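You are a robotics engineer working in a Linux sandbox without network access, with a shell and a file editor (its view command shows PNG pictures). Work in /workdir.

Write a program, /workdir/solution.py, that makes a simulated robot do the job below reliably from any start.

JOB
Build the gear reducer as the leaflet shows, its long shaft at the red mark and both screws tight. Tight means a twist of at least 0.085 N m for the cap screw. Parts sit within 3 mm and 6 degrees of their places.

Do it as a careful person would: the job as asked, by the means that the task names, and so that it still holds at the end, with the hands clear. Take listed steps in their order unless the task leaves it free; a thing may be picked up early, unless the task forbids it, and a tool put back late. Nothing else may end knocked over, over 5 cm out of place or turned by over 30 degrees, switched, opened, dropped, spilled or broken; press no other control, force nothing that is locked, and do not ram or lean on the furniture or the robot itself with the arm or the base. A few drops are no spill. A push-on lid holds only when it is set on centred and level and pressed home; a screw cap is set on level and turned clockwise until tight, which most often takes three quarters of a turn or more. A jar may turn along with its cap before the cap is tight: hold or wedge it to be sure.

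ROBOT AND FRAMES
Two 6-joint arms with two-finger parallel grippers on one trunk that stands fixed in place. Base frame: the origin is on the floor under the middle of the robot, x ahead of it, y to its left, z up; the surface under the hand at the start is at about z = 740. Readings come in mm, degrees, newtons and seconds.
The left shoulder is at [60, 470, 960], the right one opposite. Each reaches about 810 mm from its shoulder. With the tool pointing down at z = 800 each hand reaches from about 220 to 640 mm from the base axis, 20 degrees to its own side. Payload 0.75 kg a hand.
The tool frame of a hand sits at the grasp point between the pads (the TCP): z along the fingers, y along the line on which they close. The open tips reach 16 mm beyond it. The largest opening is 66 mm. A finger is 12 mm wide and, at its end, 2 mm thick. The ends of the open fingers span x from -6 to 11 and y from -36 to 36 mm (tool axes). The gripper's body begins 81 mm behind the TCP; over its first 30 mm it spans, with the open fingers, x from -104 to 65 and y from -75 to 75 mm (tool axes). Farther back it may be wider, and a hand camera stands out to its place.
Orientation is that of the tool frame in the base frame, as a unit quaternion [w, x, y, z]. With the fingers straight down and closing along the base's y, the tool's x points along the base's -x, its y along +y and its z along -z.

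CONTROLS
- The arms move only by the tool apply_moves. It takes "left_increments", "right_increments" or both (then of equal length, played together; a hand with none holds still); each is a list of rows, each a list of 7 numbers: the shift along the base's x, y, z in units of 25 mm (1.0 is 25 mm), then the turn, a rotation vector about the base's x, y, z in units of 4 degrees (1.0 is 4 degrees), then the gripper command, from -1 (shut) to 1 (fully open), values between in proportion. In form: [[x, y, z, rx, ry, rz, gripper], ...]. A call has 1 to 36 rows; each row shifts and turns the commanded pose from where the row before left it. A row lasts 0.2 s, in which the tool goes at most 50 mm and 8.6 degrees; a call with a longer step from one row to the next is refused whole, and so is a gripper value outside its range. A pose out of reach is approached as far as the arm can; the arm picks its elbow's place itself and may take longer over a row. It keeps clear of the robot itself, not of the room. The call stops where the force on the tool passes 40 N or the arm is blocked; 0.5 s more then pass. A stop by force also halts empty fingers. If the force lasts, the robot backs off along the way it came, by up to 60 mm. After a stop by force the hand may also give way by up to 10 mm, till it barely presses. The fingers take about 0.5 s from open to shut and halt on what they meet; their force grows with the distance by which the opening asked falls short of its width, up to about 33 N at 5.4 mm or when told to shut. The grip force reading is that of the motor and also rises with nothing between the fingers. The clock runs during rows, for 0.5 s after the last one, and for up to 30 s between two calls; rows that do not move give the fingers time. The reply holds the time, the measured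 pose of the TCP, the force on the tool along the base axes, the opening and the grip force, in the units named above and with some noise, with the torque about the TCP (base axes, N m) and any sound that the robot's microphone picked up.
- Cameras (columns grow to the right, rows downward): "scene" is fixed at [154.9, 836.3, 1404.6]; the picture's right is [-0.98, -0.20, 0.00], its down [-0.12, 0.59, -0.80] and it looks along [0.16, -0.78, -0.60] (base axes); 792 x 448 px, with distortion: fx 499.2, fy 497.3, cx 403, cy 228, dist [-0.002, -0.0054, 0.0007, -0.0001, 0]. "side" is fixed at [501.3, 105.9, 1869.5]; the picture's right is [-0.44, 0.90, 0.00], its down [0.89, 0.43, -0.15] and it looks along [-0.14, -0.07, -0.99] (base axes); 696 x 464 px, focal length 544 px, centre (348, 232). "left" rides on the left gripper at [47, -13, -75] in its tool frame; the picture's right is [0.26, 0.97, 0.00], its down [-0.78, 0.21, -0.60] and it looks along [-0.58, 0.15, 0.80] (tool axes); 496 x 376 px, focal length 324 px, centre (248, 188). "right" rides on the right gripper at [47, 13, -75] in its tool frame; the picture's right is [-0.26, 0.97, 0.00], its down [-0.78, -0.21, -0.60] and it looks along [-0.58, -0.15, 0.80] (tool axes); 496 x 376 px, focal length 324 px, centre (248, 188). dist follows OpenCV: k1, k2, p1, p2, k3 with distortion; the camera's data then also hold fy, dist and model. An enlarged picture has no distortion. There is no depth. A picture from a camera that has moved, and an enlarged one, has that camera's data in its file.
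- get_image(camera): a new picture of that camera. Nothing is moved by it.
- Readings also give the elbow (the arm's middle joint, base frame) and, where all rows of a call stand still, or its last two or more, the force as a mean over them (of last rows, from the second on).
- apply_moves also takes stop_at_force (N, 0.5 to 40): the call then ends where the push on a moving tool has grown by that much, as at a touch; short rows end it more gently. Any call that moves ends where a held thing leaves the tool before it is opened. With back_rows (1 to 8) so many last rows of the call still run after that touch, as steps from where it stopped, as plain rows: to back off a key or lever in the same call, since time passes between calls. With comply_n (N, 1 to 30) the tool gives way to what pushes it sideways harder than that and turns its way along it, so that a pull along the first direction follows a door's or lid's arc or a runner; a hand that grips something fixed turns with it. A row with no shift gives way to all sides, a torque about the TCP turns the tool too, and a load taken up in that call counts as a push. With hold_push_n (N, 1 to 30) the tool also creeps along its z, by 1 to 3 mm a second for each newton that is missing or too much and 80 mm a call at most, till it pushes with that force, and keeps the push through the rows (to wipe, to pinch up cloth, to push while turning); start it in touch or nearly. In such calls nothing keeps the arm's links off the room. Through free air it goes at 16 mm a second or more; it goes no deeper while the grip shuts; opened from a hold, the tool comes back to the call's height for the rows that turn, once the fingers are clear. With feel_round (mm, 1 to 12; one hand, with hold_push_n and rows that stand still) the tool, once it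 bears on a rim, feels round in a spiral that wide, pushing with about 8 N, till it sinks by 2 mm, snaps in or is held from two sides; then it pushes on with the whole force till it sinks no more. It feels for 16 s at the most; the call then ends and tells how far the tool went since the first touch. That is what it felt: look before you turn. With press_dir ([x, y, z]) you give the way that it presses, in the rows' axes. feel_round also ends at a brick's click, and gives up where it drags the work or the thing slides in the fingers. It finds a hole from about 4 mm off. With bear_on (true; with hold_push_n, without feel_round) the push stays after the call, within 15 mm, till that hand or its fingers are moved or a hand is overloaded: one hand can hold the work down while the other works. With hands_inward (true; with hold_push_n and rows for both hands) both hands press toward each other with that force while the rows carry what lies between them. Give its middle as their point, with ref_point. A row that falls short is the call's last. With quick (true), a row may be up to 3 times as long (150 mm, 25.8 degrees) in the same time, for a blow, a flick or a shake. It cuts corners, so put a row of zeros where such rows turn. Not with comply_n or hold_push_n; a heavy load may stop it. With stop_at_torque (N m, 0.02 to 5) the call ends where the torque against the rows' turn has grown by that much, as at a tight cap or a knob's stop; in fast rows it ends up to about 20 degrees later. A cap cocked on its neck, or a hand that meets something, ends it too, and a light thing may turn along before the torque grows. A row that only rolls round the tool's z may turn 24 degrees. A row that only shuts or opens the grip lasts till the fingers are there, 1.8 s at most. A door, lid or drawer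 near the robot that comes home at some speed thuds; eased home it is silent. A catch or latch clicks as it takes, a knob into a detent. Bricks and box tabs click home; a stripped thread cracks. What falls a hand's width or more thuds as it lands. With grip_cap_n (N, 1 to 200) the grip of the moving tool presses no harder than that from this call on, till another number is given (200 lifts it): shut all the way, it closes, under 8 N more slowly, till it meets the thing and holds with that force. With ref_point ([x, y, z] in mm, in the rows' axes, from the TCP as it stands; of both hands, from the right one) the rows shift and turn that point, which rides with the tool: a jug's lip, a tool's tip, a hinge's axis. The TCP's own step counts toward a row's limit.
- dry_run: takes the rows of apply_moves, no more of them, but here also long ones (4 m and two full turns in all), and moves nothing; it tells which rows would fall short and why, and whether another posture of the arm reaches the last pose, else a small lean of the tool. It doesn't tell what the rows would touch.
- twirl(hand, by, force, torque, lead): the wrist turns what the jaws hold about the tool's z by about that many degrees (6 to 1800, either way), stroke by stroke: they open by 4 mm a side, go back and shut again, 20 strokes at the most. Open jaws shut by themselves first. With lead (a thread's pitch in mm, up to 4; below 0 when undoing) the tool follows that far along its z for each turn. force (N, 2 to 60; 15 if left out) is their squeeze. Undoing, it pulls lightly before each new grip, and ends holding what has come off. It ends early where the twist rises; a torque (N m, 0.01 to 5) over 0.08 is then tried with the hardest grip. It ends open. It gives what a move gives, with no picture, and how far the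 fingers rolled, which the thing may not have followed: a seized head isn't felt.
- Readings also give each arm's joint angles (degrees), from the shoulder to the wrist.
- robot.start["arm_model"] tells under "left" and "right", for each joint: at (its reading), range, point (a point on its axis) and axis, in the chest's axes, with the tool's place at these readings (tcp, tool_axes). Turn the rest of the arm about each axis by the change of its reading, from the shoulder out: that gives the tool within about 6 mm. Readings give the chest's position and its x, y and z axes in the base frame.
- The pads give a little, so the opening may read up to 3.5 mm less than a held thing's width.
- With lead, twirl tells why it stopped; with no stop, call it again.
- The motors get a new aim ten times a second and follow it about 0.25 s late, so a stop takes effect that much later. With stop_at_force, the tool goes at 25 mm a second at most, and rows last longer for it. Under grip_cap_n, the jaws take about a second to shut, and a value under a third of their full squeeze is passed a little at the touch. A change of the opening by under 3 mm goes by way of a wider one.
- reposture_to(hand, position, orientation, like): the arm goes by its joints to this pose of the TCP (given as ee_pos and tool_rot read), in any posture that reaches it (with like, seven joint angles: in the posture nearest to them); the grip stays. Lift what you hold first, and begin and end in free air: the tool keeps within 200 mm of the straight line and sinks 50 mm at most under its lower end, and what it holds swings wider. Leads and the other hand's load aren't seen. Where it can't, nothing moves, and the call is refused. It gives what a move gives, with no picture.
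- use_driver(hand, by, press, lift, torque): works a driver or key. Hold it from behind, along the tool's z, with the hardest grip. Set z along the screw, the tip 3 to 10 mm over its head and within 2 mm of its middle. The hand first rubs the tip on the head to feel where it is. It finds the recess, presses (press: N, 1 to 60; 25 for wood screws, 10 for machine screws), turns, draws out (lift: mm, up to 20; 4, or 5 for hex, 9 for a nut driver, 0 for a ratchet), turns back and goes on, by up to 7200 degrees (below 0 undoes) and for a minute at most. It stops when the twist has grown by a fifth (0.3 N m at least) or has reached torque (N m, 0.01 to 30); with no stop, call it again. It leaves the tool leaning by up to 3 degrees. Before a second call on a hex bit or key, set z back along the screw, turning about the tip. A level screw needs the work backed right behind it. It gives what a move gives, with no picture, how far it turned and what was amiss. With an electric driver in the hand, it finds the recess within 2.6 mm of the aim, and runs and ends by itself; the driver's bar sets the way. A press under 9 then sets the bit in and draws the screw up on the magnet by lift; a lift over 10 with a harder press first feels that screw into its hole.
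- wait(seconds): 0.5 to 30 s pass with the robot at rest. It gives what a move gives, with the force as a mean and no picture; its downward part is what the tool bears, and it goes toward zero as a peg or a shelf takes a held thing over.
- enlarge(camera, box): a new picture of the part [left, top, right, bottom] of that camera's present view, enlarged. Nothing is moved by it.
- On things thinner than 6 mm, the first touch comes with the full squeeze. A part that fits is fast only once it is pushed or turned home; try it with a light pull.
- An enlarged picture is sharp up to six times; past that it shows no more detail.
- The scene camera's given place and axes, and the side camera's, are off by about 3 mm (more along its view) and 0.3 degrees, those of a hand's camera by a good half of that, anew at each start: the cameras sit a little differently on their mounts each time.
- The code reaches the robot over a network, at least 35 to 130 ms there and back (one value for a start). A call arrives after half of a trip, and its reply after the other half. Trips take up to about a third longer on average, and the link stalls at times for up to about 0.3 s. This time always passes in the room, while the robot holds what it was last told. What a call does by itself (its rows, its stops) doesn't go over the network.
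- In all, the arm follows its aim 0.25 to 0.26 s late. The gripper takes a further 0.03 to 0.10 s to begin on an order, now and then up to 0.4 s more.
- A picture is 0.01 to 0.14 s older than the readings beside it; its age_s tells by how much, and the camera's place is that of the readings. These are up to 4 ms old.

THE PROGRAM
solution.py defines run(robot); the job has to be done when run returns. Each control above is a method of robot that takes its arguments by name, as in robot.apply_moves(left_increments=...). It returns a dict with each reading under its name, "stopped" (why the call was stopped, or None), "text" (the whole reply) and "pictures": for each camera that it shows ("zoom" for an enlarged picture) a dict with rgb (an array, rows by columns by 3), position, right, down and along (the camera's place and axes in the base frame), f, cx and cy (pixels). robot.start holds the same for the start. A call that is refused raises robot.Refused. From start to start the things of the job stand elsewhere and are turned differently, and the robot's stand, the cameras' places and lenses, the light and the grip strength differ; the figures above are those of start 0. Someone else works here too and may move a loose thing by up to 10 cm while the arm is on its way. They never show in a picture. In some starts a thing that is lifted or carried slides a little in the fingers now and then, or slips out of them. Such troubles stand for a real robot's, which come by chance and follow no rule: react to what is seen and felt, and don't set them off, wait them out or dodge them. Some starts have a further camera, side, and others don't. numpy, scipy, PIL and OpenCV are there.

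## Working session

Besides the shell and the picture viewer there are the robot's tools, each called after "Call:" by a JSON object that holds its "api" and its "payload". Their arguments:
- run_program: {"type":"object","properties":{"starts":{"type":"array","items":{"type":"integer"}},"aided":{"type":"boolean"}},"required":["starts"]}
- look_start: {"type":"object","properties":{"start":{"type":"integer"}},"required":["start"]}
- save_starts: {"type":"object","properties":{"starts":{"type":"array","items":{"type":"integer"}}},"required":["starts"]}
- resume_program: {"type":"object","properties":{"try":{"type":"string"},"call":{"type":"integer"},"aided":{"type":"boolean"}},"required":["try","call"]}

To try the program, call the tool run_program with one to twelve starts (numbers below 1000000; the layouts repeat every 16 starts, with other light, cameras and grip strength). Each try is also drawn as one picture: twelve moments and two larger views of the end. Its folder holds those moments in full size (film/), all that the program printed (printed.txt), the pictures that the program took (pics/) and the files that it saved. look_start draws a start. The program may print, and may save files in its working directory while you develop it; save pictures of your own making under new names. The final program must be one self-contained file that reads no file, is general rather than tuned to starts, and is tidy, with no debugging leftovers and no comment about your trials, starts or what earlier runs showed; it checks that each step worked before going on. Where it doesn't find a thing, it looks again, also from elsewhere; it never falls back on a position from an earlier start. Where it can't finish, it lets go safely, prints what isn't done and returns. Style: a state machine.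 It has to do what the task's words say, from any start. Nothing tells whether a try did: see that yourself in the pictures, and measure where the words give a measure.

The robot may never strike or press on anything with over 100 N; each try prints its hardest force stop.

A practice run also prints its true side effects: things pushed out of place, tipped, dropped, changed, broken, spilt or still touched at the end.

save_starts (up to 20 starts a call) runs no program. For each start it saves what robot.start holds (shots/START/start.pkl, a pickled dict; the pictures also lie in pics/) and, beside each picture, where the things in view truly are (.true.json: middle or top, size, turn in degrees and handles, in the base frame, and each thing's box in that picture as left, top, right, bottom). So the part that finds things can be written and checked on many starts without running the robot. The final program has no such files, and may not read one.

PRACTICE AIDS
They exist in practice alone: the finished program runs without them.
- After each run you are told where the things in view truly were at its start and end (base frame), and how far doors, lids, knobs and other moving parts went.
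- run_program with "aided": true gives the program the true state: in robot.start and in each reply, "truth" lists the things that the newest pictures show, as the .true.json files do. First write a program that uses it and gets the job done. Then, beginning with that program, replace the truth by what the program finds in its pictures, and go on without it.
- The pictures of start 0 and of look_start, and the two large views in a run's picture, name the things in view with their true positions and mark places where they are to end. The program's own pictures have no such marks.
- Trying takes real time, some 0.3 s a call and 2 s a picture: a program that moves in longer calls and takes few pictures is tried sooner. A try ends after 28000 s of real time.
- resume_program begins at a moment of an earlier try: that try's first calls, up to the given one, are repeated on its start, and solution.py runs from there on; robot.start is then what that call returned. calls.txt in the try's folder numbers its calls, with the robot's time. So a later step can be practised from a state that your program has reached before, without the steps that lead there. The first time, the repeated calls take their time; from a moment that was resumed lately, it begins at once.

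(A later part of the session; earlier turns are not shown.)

```bash
cd /workdir; ls; wc -l src/*; cat src/50_bench.py
```

```text
__pycache__
dev
pics
runs
shots
solution.py
src
start0
   166 src/10_geometry.py
    42 src/15_dev.py
   197 src/20_arm.py
   262 src/30_edges.py
   312 src/40_shapes.py
   173 src/50_bench.py
   348 src/55_finding.py
   335 src/60_plan.py
   202 src/70_fitting.py
   438 src/80_job.py
  2475 total


# ---------------------------------------------------------------- what is known of the bench, and moving over it

DOWN = np.diag([-1.0, 1.0, -1.0])
TABLE = 740.0  # about; the calibration finds it
PLATFORM = (174.0, 830.0)  # the front and the top of the robot's own stand
LOOSELY = (6, 6, 90, 60, 60, 40)  # how far a fit may turn (degrees) and shift (mm) from its guess
ERROR_SPREAD = np.array([1.5] * 3 + [2.5] * 3 + [0.2] * 3 + [1.5] * 3 + [0.5, 0.5, 0.1, 5, 5, 2])  # of Arm.errors


def pinching(point, R):
    """The tool, turned by R, with the point between its fingers and toward the pads' lower corner."""
    pinch = PINCH - np.clip(6 * R[..., 2, :1], -3.5, 3.5) * [1, 0, 0]
    return pose(R, point - (R @ pinch[..., None])[..., 0])


def hand_pose(point, heading, pitch, lean=0.0):
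    """The tool on the point, its camera looking toward heading and its fingers pitched that way."""
    return pinching(point, rot(2, heading) @ rot(0, lean) @ rot(1, -np.asarray(pitch)) @ DOWN)


def surroundings(thing, margin):
    """Points round a thing, for an enlarged picture of it."""
    corners = np.vstack([carry(T, solid.corners) for T, solid in thing.bodies()])
    return np.vstack([corners + step for step in np.c_[margin * unit([0, 90, 180, 270]), np.zeros(4)]])


class Bench:
    def __init__(self, robot):
        self.robot = robot
        self.arms = [Arm(robot, "left"), Arm(robot, "right")]
        self.table = TABLE
        self.reducer = Thing(Assembly(), np.eye(4))
        self.things = []  # all that is known to stand on the table, the reducer included
        self.area = np.zeros((0, 2))  # points that are known to lie on the table
        self.fingers = {}
        self.mishaps = []  # tool poses at which something has gone wrong

    def bodies(self, without=None):
        return [body for thing in self.things if thing is not without for body in thing.bodies()]

    def all_of(self, shape):
        return [thing for thing in self.things if thing.shape is shape]

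    def support(self, point, without=None):
        """The level of what lies under the point."""
        tops = [carry(T, solid.corners)[:, 2].max() for T, solid in self.bodies(without)
                if solid.hides(carry(inv(T), [[*point[:2], self.table]]), carry(inv(T), [[*point[:2], 2000]])[0], 0)[0]]
        return max([self.table] + [top for top in tops if top < point[2] + 12])

    # ---- looking

    def view_from(self, arm, tool, picture=None):
        """What the arm's camera shows with the tool there; without a picture, only its geometry is of use."""
        view = View(picture or self.robot.start["pictures"][arm.side], tool @ arm.lens(), finger_bodies(tool, arm.opening()))
        view.tool = tool
        return view

    def look(self, arm, points=None):
        """A picture from the arm's camera, enlarged round the points if there are any."""
        if points is None:
            picture = self.robot.get_image(camera=arm.side)["pictures"][arm.side]
        else:
            whole = self.view_from(arm, arm.tool())
            pixels = np.clip(whole.pixels(points), 0, whole.size)
            half = whole.size * np.clip(((pixels.max(0) - pixels.min(0)) / whole.size).max(), 1 / 6, 1) / 2
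            middle = np.clip((pixels.max(0) + pixels.min(0)) / 2, half, whole.size - half)
            box = np.r_[middle - half, middle + half].round(1).tolist()
            picture = self.robot.enlarge(camera=arm.side, box=box)["pictures"]["zoom"]
        snapshot(self, arm)  #dev
        return self.view_from(arm, arm.at(arm.inverse(camera_pose(picture) @ inv(arm.mount))), picture)

    def measure_fingers(self, arm, picture):
        """Measures, in a whole picture, where the camera sits with respect to the open fingers."""
        match = fit(View(picture, arm.mount), Fingers(), np.eye(4), (0.15, 0.15, 0.15, 2, 2, 2), 4)
        if match.quality > 0.8:
            self.fingers[arm] = inv(arm.mount) @ match.pose, match.weights([0.1] * 3 + [0.15] * 3)
            arm.errors[6:12] = to_twist(inv(arm.mount) @ inv(match.pose) @ arm.mount)

    def calibrate(self, sightings):
        """Finds the joints' zeros, the cameras' seats, the table's height and the base's pose; gives what is left over.

        A sighting is the arm's number, its joint readings, the base's pose in the camera's frame and the weights of that."""
        sides, joints, seen, weights = (np.array(column) for column in zip(*sightings))

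        def places(x):
            found = np.zeros_like(seen)
            for k, arm in enumerate(self.arms):
                arm.errors, own = x[18 * k:18 * k + 18], sides == k
                found[own] = arm.at(joints[own]) @ arm.lens() @ seen[own]
            return found

        def misses(x):
            bases = weights @ to_twist(inv(upright(x[36:39], x[39])) @ places(x))[..., None]
            seats = [weight @ to_twist(arm.lens() @ fingers) for arm, (fingers, weight) in self.fingers.items()]
            return np.r_[x[:36] / np.tile(ERROR_SPREAD, 2), (x[38] - TABLE) / 2, np.ravel(seats), bases.ravel()]

        x = np.concatenate([arm.errors for arm in self.arms])
        first = places(x)[0]
        x = least_squares(misses, np.r_[x, first[:2, 3], self.table, yaw_of(first)], loss="soft_l1", f_scale=2.0, ftol=1e-4).x
        self.table, self.reducer.pose = x[38], upright(x[36:39], x[39])
        return np.sqrt(np.mean(misses(x)[37:] ** 2))

    # ---- moving

    def clearance(self, tools, points, limit=40.0, without=None):
        """For each tool pose, how near the points (tool frame) and the palm come to the table or to a thing."""
        world = carry(tools, points).reshape(-1, 3)
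        nearest = np.minimum(np.minimum(world[:, 2] - self.table, limit), (world[:, ::2] - PLATFORM).max(1))
        for thing in self.things if len(world) else []:
            corners = surroundings(thing, limit)
            around = within(world, corners.min(0), corners.max(0) + limit)
            for T, solid in thing.bodies() if len(around) and thing is not without else []:
                corners = carry(T, solid.corners)
                near = around[within(world[around], corners.min(0) - limit, corners.max(0) + limit)]
                nearest[near] = np.minimum(nearest[near], solid.depth(carry(inv(T), world[near])))
        spines = np.vstack([[0, 0, 0]] + [carry(T, solid.spine) for T, solid in self.bodies(without)])
        spines = carry(inv(tools), spines)[:, :, None]
        palm = np.maximum(PALM[:, ::2] - spines, spines - PALM[:, 1::2]).max(-1).min((1, 2)) - 6
        return np.minimum(nearest.reshape(len(tools), len(points)).min(-1), palm)

    def moving_points(self, arm):
        points = hand_points(max(arm.opening(), arm.grip))
        if arm.load:
            points = np.vstack([points] + [carry(arm.in_hand, solid.corners * [k, 1, 1])
                                           for solid in arm.load.solids for k in np.linspace(0, 1, 8)])
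        return points

    def travel(self, arm, goal):
        """Takes the tool to the goal, in an arch as high as it takes to pass over the things."""
        start, end = arm.joints(arm.tool()), arm.joints(goal)
        share = np.linspace(0, 1, 25)[:, None]
        level = arm.at(start + (end - start) * share)
        points = self.moving_points(arm)
        ends = self.clearance(level[[0, -1]], points)
        along = np.r_[0, np.cumsum(norm(np.diff(level[:, :3, 3], axis=0), axis=1))]
        wanted = np.minimum(25, np.minimum(ends[0] - 1 + along / 3, ends[1] - 1 + (along[-1] - along) / 3))
        options = []
        for top in self.table + np.arange(0, 300, 25):
            tools = level.copy()
            tools[:, 2, 3] = np.maximum(tools[:, 2, 3], top)
            path = arm.joints(tools)
            path[:, 2] = np.maximum(path[:, 2], min(start[2], end[2], 24))
            spare = (self.clearance(arm.at(path), points, 26) - wanted).min()
            options.append((min(spare, 0), -top, path))
            if spare >= 0:
                break
        path = max(options, key=lambda option: option[:2])[2]
        rise, fall = (np.linspace(a, b, 5) for a, b in ((start, path[0]), (path[-1], end)))
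        if max(o[0] for o in options) < -2: say("   tight travel", arm.side, goal[:3, 3], max(o[:2] for o in options))  #dev
        if arm.follow(np.vstack([rise[1:], path[1:], fall[1:]]), 25.0 if arm.load else 35.0):
            raise Setback("the %s hand was stopped on its way" % arm.side)

    def park(self, arm):
        """Takes the arm out to its own side, high over the table."""
        goal = hand_pose(np.r_[arm.shoulder[0] + 300, arm.shoulder[1] * 1.1, self.table + 240], 0, 0)
        if norm(arm.tool()[:3, 3] - goal[:3, 3]) > 40:
            self.travel(arm, goal)

    def make_way_for(self, arm):
        for other in self.arms:
            if other is not arm:
                self.park(other)

    def viewpoints(self, arm, point, distances, pitches, turns, leans=(0,), room=30.0):
        """The tool poses, of those asked for, from which the camera sees the point over the fingers and the hand is free."""
        distance, pitch, turn, lean = grid(distances, pitches, turns, leans)
        tools = hand_pose(np.zeros(3), arm.bearing(point) + turn, pitch, lean)
        sight = arm.mount[:3, 3] + (arm.mount[:3, :3] @ [0, -0.25, 0.97]) * distance[:, None]
        tools[:, :3, 3] = point - (tools[:, :3, :3] @ sight[..., None])[..., 0]
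        tools = tools[arm.ease(tools) > 5]
        return tools[self.clearance(tools, self.moving_points(arm), room + 1) > room]
```

```bash
cd /workdir; cat src/20_arm.py
```

```text
# ---------------------------------------------------------------- the arms

MAX_OPENING = 66.0
JOINT_LEVER = np.array([9.0, 9.0, 6.0, 3.5, 3.5, 1.0])  # mm at the tool for a degree at the joint


class Arm:
    """One arm: kinematics, calibration and motion. Poses are true poses unless they are called read."""

    def __init__(self, robot, side):
        self.robot, self.side = robot, side
        start = robot.start
        model = start["arm_model"][side]
        points = np.array(model["point"]) + start["chest position"]
        tool = pose(Rotation.from_matrix(np.transpose(model["tool_axes"])).as_matrix(),
                    np.add(model["tcp"], start["chest position"]))
        self.shoulder = points[1]
        self.upper, self.fore = norm(points[3] - points[1]), norm(points[5] - points[3])
        self.hand = norm(tool[:3, 3] - points[5])
        ahead, _, up = rot(2, -self.bearing(points[5])) @ (points[3] - points[1])
        self.bend = np.degrees(np.arctan2(ahead, up)) - model["at"][1]
        self.reply = start
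        self.mount = inv(self.read()) @ camera_pose(start["pictures"][side])
        self.errors = np.zeros(18)  # of the joints' zeros, the camera's seat and the arm's own seat
        joints = self.inverse(self.read())
        self.command = self.forward(joints + self.slack(joints)[0])  # a guess at first, as the robot doesn't tell it
        self.grip = MAX_OPENING
        self.load, self.in_hand = None, None  # the shape that it holds, and its pose in the tool frame

    def forward(self, q):
        q = np.asarray(q, float)
        waist = rot(2, q[..., 0])
        fore = waist @ rot(1, q[..., 1] + q[..., 2])
        R = fore @ rot(2, q[..., 3]) @ rot(1, q[..., 4]) @ rot(2, q[..., 5])
        upper = (waist @ rot(1, q[..., 1] + self.bend))[..., 2]
        return pose(R, self.shoulder + self.upper * upper + self.fore * fore[..., 2] + self.hand * R[..., 2])

    def inverse(self, T):
        """Joint angles, elbow up; a pose that is too far gives the stretched arm."""
        wrist = T[..., :3, 3] - self.hand * T[..., :3, 2] - self.shoulder
        reach = np.minimum(norm(wrist, axis=-1), self.upper + self.fore - 1e-6)
        waist = np.degrees(np.arctan2(wrist[..., 1], wrist[..., 0]))
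        line = np.degrees(np.arctan2(norm(wrist[..., :2], axis=-1), wrist[..., 2]))
        rise, fall = (np.degrees(np.arccos(np.clip((a * a + reach ** 2 - b * b) / (2 * a * reach), -1, 1)))
                      for a, b in ((self.upper, self.fore), (self.fore, self.upper)))
        W = np.swapaxes(rot(2, waist) @ rot(1, line + fall), -1, -2) @ T[..., :3, :3]
        return np.stack([waist, line - rise - self.bend, rise + fall + self.bend,
                         np.degrees(np.arctan2(W[..., 1, 2], W[..., 0, 2])), tilt_of(W),
                         np.degrees(np.arctan2(W[..., 2, 1], -W[..., 2, 0]))], -1)

    def stand(self):
        return pose(p=self.shoulder) @ from_twist(self.errors[12:]) @ pose(p=-self.shoulder)

    def at(self, q):
        """The tool's true pose at these joint readings."""
        return self.stand() @ self.forward(q + self.errors[:6])

    def joints(self, T):
        """The joint readings at which the tool truly has this pose."""
        return self.inverse(inv(self.stand()) @ T) - self.errors[:6]

    def ease(self, T):
        """Degrees to spare at the tightest joint; negative out of reach."""
        q = self.joints(T)
        low, high = [-120, -60, 22, -80, 12, -172], [120, 67, 150, 80, 123, 172]
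        return np.minimum(q - low, high - q).min(-1)

    def bearing(self, points):
        """The direction in which points lie from the shoulder."""
        return np.degrees(np.arctan2(points[..., 1] - self.shoulder[1], points[..., 0] - self.shoulder[0]))

    def read(self):
        w, x, y, z = self.reply[self.side + "_tool_rot"]
        return pose(Rotation.from_quat([x, y, z, w]).as_matrix(), self.reply[self.side + "_ee_pos"])

    def tool(self):
        return self.at(self.inverse(self.read()))

    def lens(self):
        """The camera's pose in the tool frame."""
        return self.mount @ from_twist(self.errors[6:12])

    def opening(self):
        return self.reply[self.side + "_opening"]

    def force(self):
        return np.array(self.reply[self.side + "_wrist_force"])

    def held(self):
        """The load where it is now."""
        return Thing(self.load, self.tool() @ self.in_hand)

    def slack(self, q):
        """How far each joint's command has to lead it against gravity, and how much more against friction."""
        upper, fore = (np.sin(np.radians(angle)) for angle in (q[..., 1] + self.bend, q[..., 1] + q[..., 2]))
        hand = (rot(2, -q[..., 0]) @ self.forward(q)[..., :3, :3])[..., 2]
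        elbow = 0.42 * fore + 0.1 * hand[..., 0]
        shoulder = np.abs(0.66 * upper + elbow)
        none = np.zeros_like(elbow)
        return (np.stack([none, -1.35 * shoulder, -1.05 * elbow, none, none, none], -1),
                np.stack([none, 0.65 * shoulder, none, none, none, none], -1) + [0.12, 0.22, 0.38, 0.16, 0.2, 0.15])

    def send(self, commands, **options):
        """Plays read poses as rows; returns why the robot stopped, or None."""
        stopped = None
        for first in range(0, len(commands), 36):
            rows, before = [], self.command
            for T in commands[first:first + 36]:
                step = np.r_[(T[:3, 3] - before[:3, 3]) / 25, turn_of(T @ inv(before)) / 4]
                rows.append(step.tolist() + [2 * self.grip / MAX_OPENING - 1])
                before = T
            self.reply = self.robot.apply_moves(**{self.side + "_increments": rows}, **options)
            stopped = self.reply["stopped"]
            self.command = self.read() if stopped else before
            if stopped:
                break
        if self.load and self.opening() < 0.6 * self.load.width - 2:
            shape, self.load = self.load, None
            raise Slip(shape, self.tool()[:3, 3], "slipped from the fingers")
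        return stopped

    def follow(self, path, speed=40.0, turn=7.0, free=True, **options):
        """Moves along joint readings (rows of six), starting and ending gently, and allows for sag and friction."""
        here = self.inverse(self.read())
        path = np.vstack([here, path])
        sag, friction = self.slack(path)
        aims, heading = [self.inverse(self.command)], np.zeros(6)
        for k in range(1, len(path)):
            step = path[k] - path[k - 1]
            heading = np.where(np.abs(step) * JOINT_LEVER > 0.2, np.sign(step), heading)
            aims.append(path[k] + sag[k] + friction[k] * heading)
        fine = np.vstack([np.linspace(a, b, 12, endpoint=False) for a, b in zip(aims, aims[1:])] + [aims[-1]])
        poses = self.forward(fine)
        rows = np.maximum(norm(np.diff(poses[:, :3, 3], axis=0), axis=1) / speed,
                          norm(turn_of(poses[1:] @ inv(poses[:-1])), axis=1) / turn)
        progress = np.r_[0, np.cumsum(rows + 1e-6)]
        count = max(int(progress[-1]), 1)
        while True:
            count += 1
            pace = np.minimum(np.minimum(np.arange(1, count + 1) * 0.35, np.arange(count, 0, -1) * 0.25), 1)
            if pace.sum() >= progress[-1]:
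                break
        marks = np.cumsum(pace) / pace.sum() * progress[-1]
        stopped = self.send(self.forward(np.stack([np.interp(marks, progress, column) for column in fine.T], 1)), **options)
        there = self.inverse(self.read())
        MOVES.append((self.side, here, path, aims[-1], there, speed, self.load and self.load.name, self.force(), self.reply[self.side + "_moment"], free))  #dev
        if free and not stopped:
            lag = aims[-1] - there - sag[-1]
            expected = np.where((there - path[-2]) * heading > 0.05, friction[-1] * heading,
                                np.clip(lag, -friction[-1], friction[-1]))
            self.command = self.forward(aims[-1] + 0.6 * (expected - lag))
        return stopped

    def straight(self, T):
        """Tool poses along the straight way to the pose."""
        here = self.tool()
        count = 1 + int(max(norm(T[:3, 3] - here[:3, 3]) / 15, norm(turn_of(T @ inv(here))) / 10))
        return np.array([between(here, T, (k + 1) / count) for k in range(count)])

    def line(self, T, speed=20.0, **options):
        return self.follow(self.joints(self.straight(T)), speed, **options)

    def lift(self, height, speed=10.0, **options):
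        """Moves straight up, as far as the arm's reach allows."""
        tools = shift(z=np.linspace(0, height, 9)) @ self.tool()
        ease = self.ease(tools)
        return self.line(tools[ease > min(ease[0], 0) - 4][-1], speed, **options)

    def settle(self, T, tolerance=1.0, speed=20.0):
        """Moves to the pose and makes up for what the soft joints leave over."""
        for attempt in range(4):
            miss = to_twist(inv(T) @ self.tool())
            if norm(miss[3:]) < tolerance and norm(miss[:3]) < max(tolerance, 0.8):
                return
            if (attempt and norm(miss[3:]) > 12 - 2 * attempt) or (attempt < 3 and self.line(T, speed)):
                raise Setback("the %s hand met something on its way" % self.side)

    def touch_down(self, T):
        """Lowers the hand toward the pose, step by step, till the force and the lag tell that its load stands."""
        self.line(shift(z=8) @ T, 3)
        for height in np.arange(6, -3.2, -1.3):
            self.line(shift(z=height) @ T, 1.5, free=False)
            lag = self.tool()[2, 3] - T[2, 3] - height
            say("    touch", height, (self.tool() - T)[:3, 3], self.force())  #dev
            if self.force()[2] + 0.8 * lag > 3.6 + 0.4 * height:
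                return

    def set_grip(self, opening, **options):
        self.grip = float(np.clip(opening, 0, MAX_OPENING))
        return self.send([self.command] * 2, **options)


def camera_pose(picture):
    axes = np.transpose([picture["right"], picture["down"], picture["along"]])
    return pose(Rotation.from_matrix(axes).as_matrix(), picture["position"])
```

```bash
cd /workdir; cat src/55_finding.py
```

```text
# ---------------------------------------------------------------- finding things

STANDING = (1, 1, 90, 20, 20, 4)
LYING = (8, 8, 8, 10, 10, 10)
NOTICED = (BEARING, BLUE_HOUSING, GREEN_HOUSING, SMALL_GEAR, LARGE_GEAR, WHEEL)  # even where they aren't looked for


def is_upright(T):
    return tilt_of(T) < 45


def middle_of(thing):
    return carry(thing.pose, [[0, 0, thing.shape.height / 2]])[0]


def either_way(thing):
    """Its pose and, if it is lying, that pose rolled a little and with the ends swapped."""
    if is_upright(thing.pose):
        return thing.pose
    return about(middle_of(thing), spin(np.array([0, 0, 180, 180]))) @ thing.pose @ spin(np.array([0, 30, 0, 30]))


def oriented(view, shape, T):
    """Of the poses that look like T by the shape's own edges, the one whose bore is turned as in the picture."""
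    if shape.bore:
        match = fit(view, shape.bore, T @ spin(shape.bore.turns(T)), (0.1, 0.1, 90, 1, 1, 0.1), 1, pivot=shape.height)
        turns = np.arange(-90, 90, shape.period)
        if match.quality > 0.6:
            return T @ spin(turns[np.abs(wrap(turns - yaw_of(inv(T) @ match.pose), shape.bore.period)).argmin()])
    return T


def standing(bench, shape):
    """The poses, over the origin, in which a thing may stand on the table."""
    return upright([0, 0, bench.table], shape.turns(shape.stands)) @ shape.stands


def leaning(*tilts):
    """Turns about the origin that tip the vertical by these angles, to every side."""
    tilt, way = grid(tilts, np.arange(0, 360, 45))
    return spin(way) @ pose(rot(1, tilt)) @ spin(-way)


def fallen(bench, shape):
    """The poses, over the origin, in which a flat thing may have come to rest on or against another."""
    propped = [shift(z=shape.radius * np.sin(np.radians(tilt))) @ leaning(tilt) for tilt in (12, 28) if shape is not BAR]
    rests = np.vstack([shift(z=[0, 15, 35])] + propped)
    return shift(z=bench.table) @ (rests[:, None] @ spin(shape.turns(np.eye(4)))).reshape(-1, 4, 4)


def identify(bench, arm, view, point, options):
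    """The thing that shows at the point, or None; an option is a shape, poses in which it may rest and their spread."""
    confirmed = []
    for shape, rests, spread in options:
        spots = carry(rests, shape.spots)
        guesses = pose(p=view.on_level(view.pixels([point])[0], spots[..., 2:]) - spots) @ rests[:, None]
        pivot = shape.spots[0][2] if spread is LYING else 0.0
        rough = fit(view, shape, guesses, spread, shape.span, pivot=pivot)
        if rough.quality > 0.4 and rough.share > 0.35:
            close = bench.look(arm, surroundings(Thing(shape, rough.pose), 12))
            match = fit(close, shape, either_way(Thing(shape, rough.pose)), spread, 6, pivot=pivot)
            match = fit(close, shape, match.pose, spread, pivot=pivot)
            say("  identify", shape.name, rough.quality, rough.share, match.quality, match.share, match.pose[:3, 3], yaw_of(match.pose), tilt_of(match.pose), show(shape.name, close, (shape, match.pose, ())))  #dev
            if match.quality > (0.6 if shape in NOTICED + (BASE, RACK, TOOL_BLOCK) and spread is not LYING else 0.7) and match.share > 0.5:
                confirmed.append((match.count, Thing(shape, oriented(close, shape, match.pose))))
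    return max(confirmed, key=lambda entry: entry[0])[1] if confirmed else None


def set_on_support(bench, thing, eye):
    """Moves a thing that was just seen along the line of sight, till it rests on what lies under it."""
    T = thing.pose
    if tilt_of(T) < (6 if len(bench.area) else 45):
        level = bench.support(T[:3, 3], thing)
        if thing.shape is BAR and T[2, 3] > level + 6:
            level += STICKS.height
        thing.pose = upright(eye + (T[:3, 3] - eye) * (level - eye[2]) / (T[2, 3] - eye[2]), yaw_of(T))
    elif not is_upright(T):
        lowest = [min(carry(T, solid.corners), key=lambda corner: corner[2]) for solid in thing.shape.solids]
        gap, sight = min(point[2] - bench.support(point, thing) for point in lowest), middle_of(thing) - eye
        thing.pose = pose(p=-gap * sight / sight[2]) @ T


def register(bench, thing, wanted):
    """Enters a thing that was found: as a new one if one is missing, else as a known one that has been moved."""
    def distance(other):
        return norm(middle_of(other) - middle_of(thing))

    twin = min(bench.all_of(thing.shape), key=distance, default=None)
    if twin and distance(twin) < (15 if thing.shape in wanted else 125):
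        twin.pose = thing.pose
    elif thing.shape is BASE:
        bench.reducer.pose = thing.pose
        bench.things.append(bench.reducer)
    elif thing.shape in wanted:
        bench.things.append(thing)
        if not len(bench.area):
            bench.things += [Thing(shape, thing.pose @ T) for shape, T in COMES_WITH.get(thing.shape, [])]


def notice(bench, arm, missing):
    """Takes a picture and enters what it shows and isn't known yet; missing tells which shapes are looked for."""
    view = bench.look(arm)
    view.screens += arm.held().bodies() if arm.load else []
    show("search", view)  #dev
    seated = [Thing(thing.shape, bench.reducer.pose @ thing.pose) for thing in bench.reducer.shape.things]

    def is_new(point, things):
        reached = point[0] > 100 and min(norm(point[:2] - other.shoulder[:2]) for other in bench.arms) < 800
        known = [body for thing in things for body in thing.bodies()]
        return reached and unhidden(point[None], view.T[:3, 3], view.screens + known, 1.0)[0]

    def enter(point, options):
        thing = identify(bench, arm, view, point, options)
        if thing:
            set_on_support(bench, thing, view.T[:3, 3])
            register(bench, thing, missing())
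        return thing

    for area, paint, pixel in sorted(view.patches(bench.table + 12), key=lambda patch: -patch[0]):
        point = view.on_level(pixel, bench.table)
        shapes = [shape for shape in dict.fromkeys([*missing(), *(NOTICED if bench.things else ())])
                  if shape.paint == paint and shape.patch[0] < area < shape.patch[1]]
        if shapes and is_new(point, [thing for thing in bench.things + seated
                                     if thing is not bench.reducer and paint in (thing.shape.paint, "odd")]):
            spread = STANDING if bench.things else LOOSELY
            if not enter(point, [(shape, standing(bench, shape), spread) for shape in shapes]) and len(bench.area):
                enter(point, [(shape, fallen(bench, shape), LYING) for shape in shapes if shape in missing() and shape.lies is None])
    for stand in list(bench.things):
        for shape, T in COMES_WITH.get(stand.shape, []):
            thing = Thing(shape, stand.pose @ T)
            vacant = all(norm(other.pose[:3, 3] - thing.pose[:3, 3]) > 15 for other in bench.all_of(shape))
            if shape in missing() and vacant and view.inside(view.pixels([middle_of(thing)]), 40)[0] and sight_loose(bench, arm, thing, 0.6):
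                bench.things.append(thing)
    for shape in missing():
        if shape.lies is not None:
            rods = (rod for rod in view.rods(bench.table + 10, shape.thickness, shape.height)
                    if is_new(view.on_level(view.pixels([rod[0]])[0], bench.table + 25), bench.things))
            for point, direction in islice(rods, 6):
                if shape in missing():
                    rests = upright([0, 0, bench.support(point + [0, 0, 12])], direction + np.array([-5, 0, 5, 175, 180, 185]))
                    stands = shift(z=[0, 12, 22])[:, None] @ standing(bench, shape)[::2]
                    enter(point, [(shape, rests @ shape.lies, LYING), (shape, stands.reshape(-1, 4, 4), STANDING)])


def search(bench, missing, near=None, looks=24):
    """Looks over the table from one place after another, first near the point, till nothing is missing."""
    cells = np.column_stack(grid(np.arange(190, 740, 30), np.arange(-630, 631, 30), [bench.table + 10]))
    interest = np.ones(len(cells)) if near is None else 0.003 + np.exp(-norm(cells[:, :2] - near[:2], axis=1) / 70)
    options = []
    for arm in bench.arms:
        bearing, reach, pitch, turn = grid(np.arange(-72, 13, 12), (290, 390, 480), (-20, 0), (-30, 0, 30))
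        bearing = bearing * np.sign(arm.shoulder[1])
        points = np.c_[arm.shoulder[:2] + reach[:, None] * unit(bearing), np.full(len(reach), bench.table + 250)]
        tools = hand_pose(points, bearing + turn, pitch)
        for tool in tools[arm.ease(tools) > 3]:
            view = bench.view_from(arm, tool)
            seen = view.inside(view.pixels(cells), 35) & (norm(cells - view.T[:3, 3], axis=1) < 480)
            seen[seen] = unhidden(cells[seen], view.T[:3, 3], finger_bodies(tool, MAX_OPENING), 7)
            options.append((arm, tool, seen))

    def gain(option):
        other, goal, covered = option
        return interest[covered].sum() / (1 + norm(goal[:3, 3] - other.tool()[:3, 3]) / 600 + 0.6 * (other is not arm))

    for _ in range(looks):
        if not missing():
            return
        arm, tool, seen = options.pop(int(np.argmax([gain(option) for option in options])))
        arm.grip = MAX_OPENING
        bench.make_way_for(arm)
        bench.travel(arm, tool)
        notice(bench, arm, missing)
        interest[seen] *= 0.15


def sight_loose(bench, arm, thing, quality=0.48):
    """Measures the pose of a loose thing near where it is taken to be; tells whether it is there."""
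    shape, old = thing.shape, thing.pose
    view, others = bench.look(arm, surroundings(thing, 14)), bench.bodies(thing)
    turns = shape.turns(old)
    turned = about(middle_of(thing), spin(turns[(np.abs(turns) < 9.1) | (np.ptp(turns) < 60)]))
    guesses, pivot = turned[:, None] @ either_way(thing), 0.0 if is_upright(old) else shape.pinch
    match = Match(old)
    for spread in ((1, 1, 90, 20, 20, 0.7), (0.5, 0.5, 90, 20, 20, 4), (3, 3, 90, 20, 20, 4)) if is_upright(old) else (LYING,):
        if match.quality < 0.7:
            other = fit(view, shape, fit(view, shape, guesses, spread, 14, others, pivot).pose, spread, 0, others, pivot)
            match = other if other.quality > match.quality + 0.1 else match
    T = match.pose
    level = min((old[2, 3], bench.support(T[:3, 3], thing)), key=lambda z: abs(z - T[2, 3]))
    if match.quality > 0.45 and abs(level - T[2, 3]) < 5 and tilt_of(T) < 6:
        middle = view.on_level(view.pixels(carry(T, [[0, 0, shape.pinch]]))[0], level + shape.pinch)
        match = fit(view, shape, upright([*middle[:2], level], yaw_of(T)), (0.3, 0.3, 90, 20, 20, 1), 1.5, others, shape.pinch)
        T = upright([*carry(match.pose, [[0, 0, shape.pinch]])[0, :2], level], yaw_of(oriented(view, shape, match.pose)))
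    say("  inspect", shape.name, match.quality, match.count, to_twist(inv(old) @ match.pose), yaw_of(T), show(shape.name, view, (shape, match.pose, others)), truth_near(bench, thing))  #dev
    if match.quality < quality or match.count < 14:
        return False
    thing.pose = T
    if not is_upright(T):
        set_on_support(bench, thing, view.T[:3, 3])
        thing.pose = thing.pose if norm(thing.pose[:3, 3] - T[:3, 3]) < 4 else T
    return True


def inspect(bench, arm, thing):
    """Measures a loose thing under the hand, if need be from elsewhere; takes it off the list if it isn't there."""
    if not any(sight_loose(bench, arm, thing) for _ in chain([None], other_views(bench, arm, middle_of(thing), 1))):
        bench.things.remove(thing)
        raise Lost(thing.shape, thing.pose[:3, 3], "isn't where it was")


def sight_load(bench, arm):
    """Measures how the load sits in the fingers, where it may have slid or swivelled; tells whether that worked."""
    shape = arm.load
    slides = shift(z=-np.arange(0, shape.height - shape.pinch + 1, 5.0))
    view = bench.look(arm, np.vstack([surroundings(Thing(shape, arm.held().pose @ T), 6) for T in slides[[0, -1]]]))
    others, spread = bench.bodies(), (3, 3, 3, 2, 2, 2)

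    def best(poses):
        rough = fit(view, shape, view.tool @ poses, spread, 3, others, shape.pinch)
        return fit(view, shape, rough.pose, spread, 0, others, shape.pinch)

    match = best(arm.in_hand)
    if match.quality < 0.7:
        swivels = about(PINCH, pose(rot(1, np.arange(-40, 41, 8.0))))
        other = best(swivels[:, None] @ arm.in_hand @ slides)
        match = other if other.quality > match.quality + 0.12 and other.count > match.count else match
    say("  held", match.quality, match.count, to_twist(inv(view.tool @ arm.in_hand @ shift(z=shape.pinch)) @ match.pose @ shift(z=shape.pinch)), arm.opening(), show("held", view, (shape, match.pose, others)))  #dev
    if match.quality > 0.5 and match.count > 15:
        arm.in_hand = inv(view.tool) @ match.pose
        return True
    return False


def sight_base(bench, arm, point, wide=False):
    """Measures the reducer's pose in a picture of the part round the point; tells whether enough of it showed."""
    reducer, old = bench.reducer, bench.reducer.pose
    view = bench.look(arm, None if wide else point + box_points(-70, 70, -70, 70, -30, 0, 140))
    others = (Thing(arm.load, view.tool @ arm.in_hand).bodies() if arm.load else []) + bench.bodies(reducer)
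    guess, spread = shift(z=bench.table - old[2, 3]) @ old, (0.3, 0.3, 1.5 if wide else 0.6, 4, 4, 1.2)
    match = fit(view, reducer.shape, guess, spread, 5, others)
    for span, turns in ((25, np.arange(-8, 9, 2)), (110, np.arange(-30, 31, 3))):
        if wide and match.quality < 0.6:
            rough = fit(view, reducer.shape, guess @ spin(turns), (0.3, 0.3, 9, 90, 90, 1), span, others)
            other = fit(view, reducer.shape, rough.pose, spread, 5, others)
            match = other if other.count > max(match.count, 60) else match
    say("  base", match.quality, match.count, to_twist(inv(old) @ match.pose), show("base", view, (reducer.shape, match.pose, others)))  #dev
    if match.quality < 0.5 or match.count <= (30 if match.quality > 0.7 else 45):
        return False
    if not (arm.load and arm.load.hides) or match.count > 180 or norm(to_twist(inv(old) @ match.pose)) > 11:
        here, turned = carry(inv(old), [point]), spin(yaw_of(match.pose))
        reducer.pose = pose(p=(carry(match.pose, here) - carry(turned, here))[0]) @ turned
        reducer.pose[2, 3] = np.clip(reducer.pose[2, 3], bench.table - 2, bench.table + 2)
    return True


def other_views(bench, arm, point, count):
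    """Takes the arm to one place after another from which its camera sees the point."""
    for distance, turn in ((260, -35), (260, 35), (340, 0), (220, 0))[:count]:
        tools = bench.viewpoints(arm, point, (distance, distance + 40), (0, 15, 30), turn + np.array([-15, 0, 15]))
        if len(tools):
            bench.make_way_for(arm)
            bench.travel(arm, tools[arm.ease(tools).argmax()])
            yield


def find_reducer(bench, arm):
    """Looks for the reducer from other places, with the other hand where this one is full; gives the arm that saw it."""
    middle = bench.reducer.pose[:3, 3] + [0, 0, 40]
    for looker in sorted(bench.arms, key=lambda other: (other.load is not None, other is not arm)):
        if not looker.load:
            looker.grip = MAX_OPENING
        if any(sight_base(bench, looker, middle, wide=True) for _ in other_views(bench, looker, middle, 4)):
            return looker
    raise Setback("the base isn't where it was")


def sight_seated(bench, arm, step, thing):
    """Measures the pose of a thing that was let go in its place; gives its turn and shift from there, or None."""
    reducer, shape = bench.reducer, thing.shape
    place = step.place @ spin(yaw_of(inv(reducer.pose @ step.place) @ thing.pose))
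    expected = Thing(shape, reducer.pose @ place)
    view, others = bench.look(arm, surroundings(expected, 40)), bench.bodies()
    frame = fit(view, reducer.shape, reducer.pose, (0.3, 0.3, 1, 3, 3, 1), 3, expected.bodies() + bench.bodies(reducer))
    P = (frame.pose if frame.quality > 0.5 and frame.count > 30 else reducer.pose) @ place
    turned = P @ spin(shape.turns(P) if shape.period < 180 else np.zeros(1))

    def best(poses, heights, spread):
        rough = fit(view, shape, poses[..., None, :, :] @ shift(z=heights), spread, 2, others, shape.pinch)
        return fit(view, shape, rough.pose, spread, 0, others, shape.pinch)

    match = seated = best(turned, [0.0], (1, 1, 5, 1.5, 1.5, 1))
    free = best(turned, np.arange(0, step.entry + 3, 4.0), (4, 4, 5, 2, 2, 4))
    if shape.bore and max(seated.quality, free.quality) < 0.7:  # it may be wedged, with its shaft leaning in the bearing
        bearing = carry(P, [[0, 0, 34 - step.place[2, 3]]])[0]
        wedged = best(about(bearing, leaning(7, 15, 26))[:, None] @ turned, [0.0, 5.0, 10.0, 17.0], (5, 5, 5, 3, 3, 4))
        free = max(free, wedged, key=lambda option: option.count)
    if free.quality > seated.quality + 0.1 and free.count > seated.count:
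        match = free
    miss = to_twist(inv(P) @ match.pose)
    say("  seated", frame.quality, frame.count, "|", seated.quality, seated.count, to_twist(inv(P) @ seated.pose), "|", free.quality, free.count, to_twist(inv(P) @ free.pose), show("check", view, (shape, match.pose, others), (reducer.shape, frame.pose, expected.bodies())), truth_near(bench, thing))  #dev
    if match.quality < 0.5 or match.count < 14:
        return None
    thing.pose = expected.pose @ inv(P) @ match.pose
    return miss


def check_seated(bench, arm, step, thing, felt):
    """Whether a thing that was let go sits in its place; felt tells that the hand had brought it all the way down.

    Where the first picture leaves a doubt, more are taken."""
    place = bench.reducer.pose @ step.place
    views, doubts = other_views(bench, arm, place[:3, 3] + [0, 0, thing.shape.height], 3), 0
    slop, aside = (max(step.slop, 0.6 * step.hold), 7) if felt and step.hold > 5 else (step.slop, 3.5)
    for _ in chain([None], views):
        miss = sight_seated(bench, arm, step, thing)
        if miss is None:
            continue
        square = thing.shape.fits < 180 or abs(wrap(yaw_of(inv(place) @ thing.pose), 180)) < 6
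        if square and abs(miss[5]) < slop and norm(miss[3:5]) < aside and norm(miss[:2]) < aside:
            return True
        doubts += 1
        if doubts > 1:
            break
    return False


def sight_part(bench, arm, thing, point):
    """Measures anew, near the point, a thing in the reducer, which may have turned, leant over or, being a screw, sunk."""
    reducer, shape = bench.reducer, thing.shape
    guess = Thing(shape, reducer.pose @ thing.pose)
    points = surroundings(guess, 8)
    points[:, 2] = np.maximum(points[:, 2], points[:, 2].max() - 30)
    view = bench.look(arm, point + box_points(-35, 35, -35, 35, 0, 1, 70) if shape is BAR else points)
    others = [(reducer.pose @ T, solid) for other in [Thing(BASE, np.eye(4))] + reducer.shape.things
              if other is not thing for T, solid in other.bodies()] + (arm.held().bodies() if arm.load else [])
    heights = np.array([-2.0, 0.0, 2.0]) if shape is SCREW else np.zeros(1)
    guesses = guess.pose @ spin(shape.turns(guess.pose) if shape.period < 180 else np.zeros(1))[:, None] @ shift(z=heights)
    spread = (0.1, 0.1, 1, 4, 4, 0.5) if shape is BAR else (0.5, 0.5, 5, 2, 2, 0.5 + heights[-1])
    match = fit(view, shape, guesses, spread, 7 if shape is BAR else 3, others, shape.height)
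    match = fit(view, shape, match.pose, spread, 0, others, shape.height)
    T = inv(reducer.pose) @ match.pose
    say("   part", shape.name, match.quality, match.count, carry(T, [[0, 0, shape.height]])[0], yaw_of(T), "was", thing.pose[:2, 3], yaw_of(thing.pose), show("part", view, (shape, match.pose, others)))  #dev
    quality, count = (0.7, 25) if isinstance(shape, Shaft) else (0.55, 14)
    if match.quality > quality and match.count > count:
        level = max(T[2, 3], SCREW_SEAT - 1) if shape is SCREW else thing.pose[2, 3]
        reducer.pose = reducer.pose @ shift(*reducer.shape.seat(thing, T, level))
```

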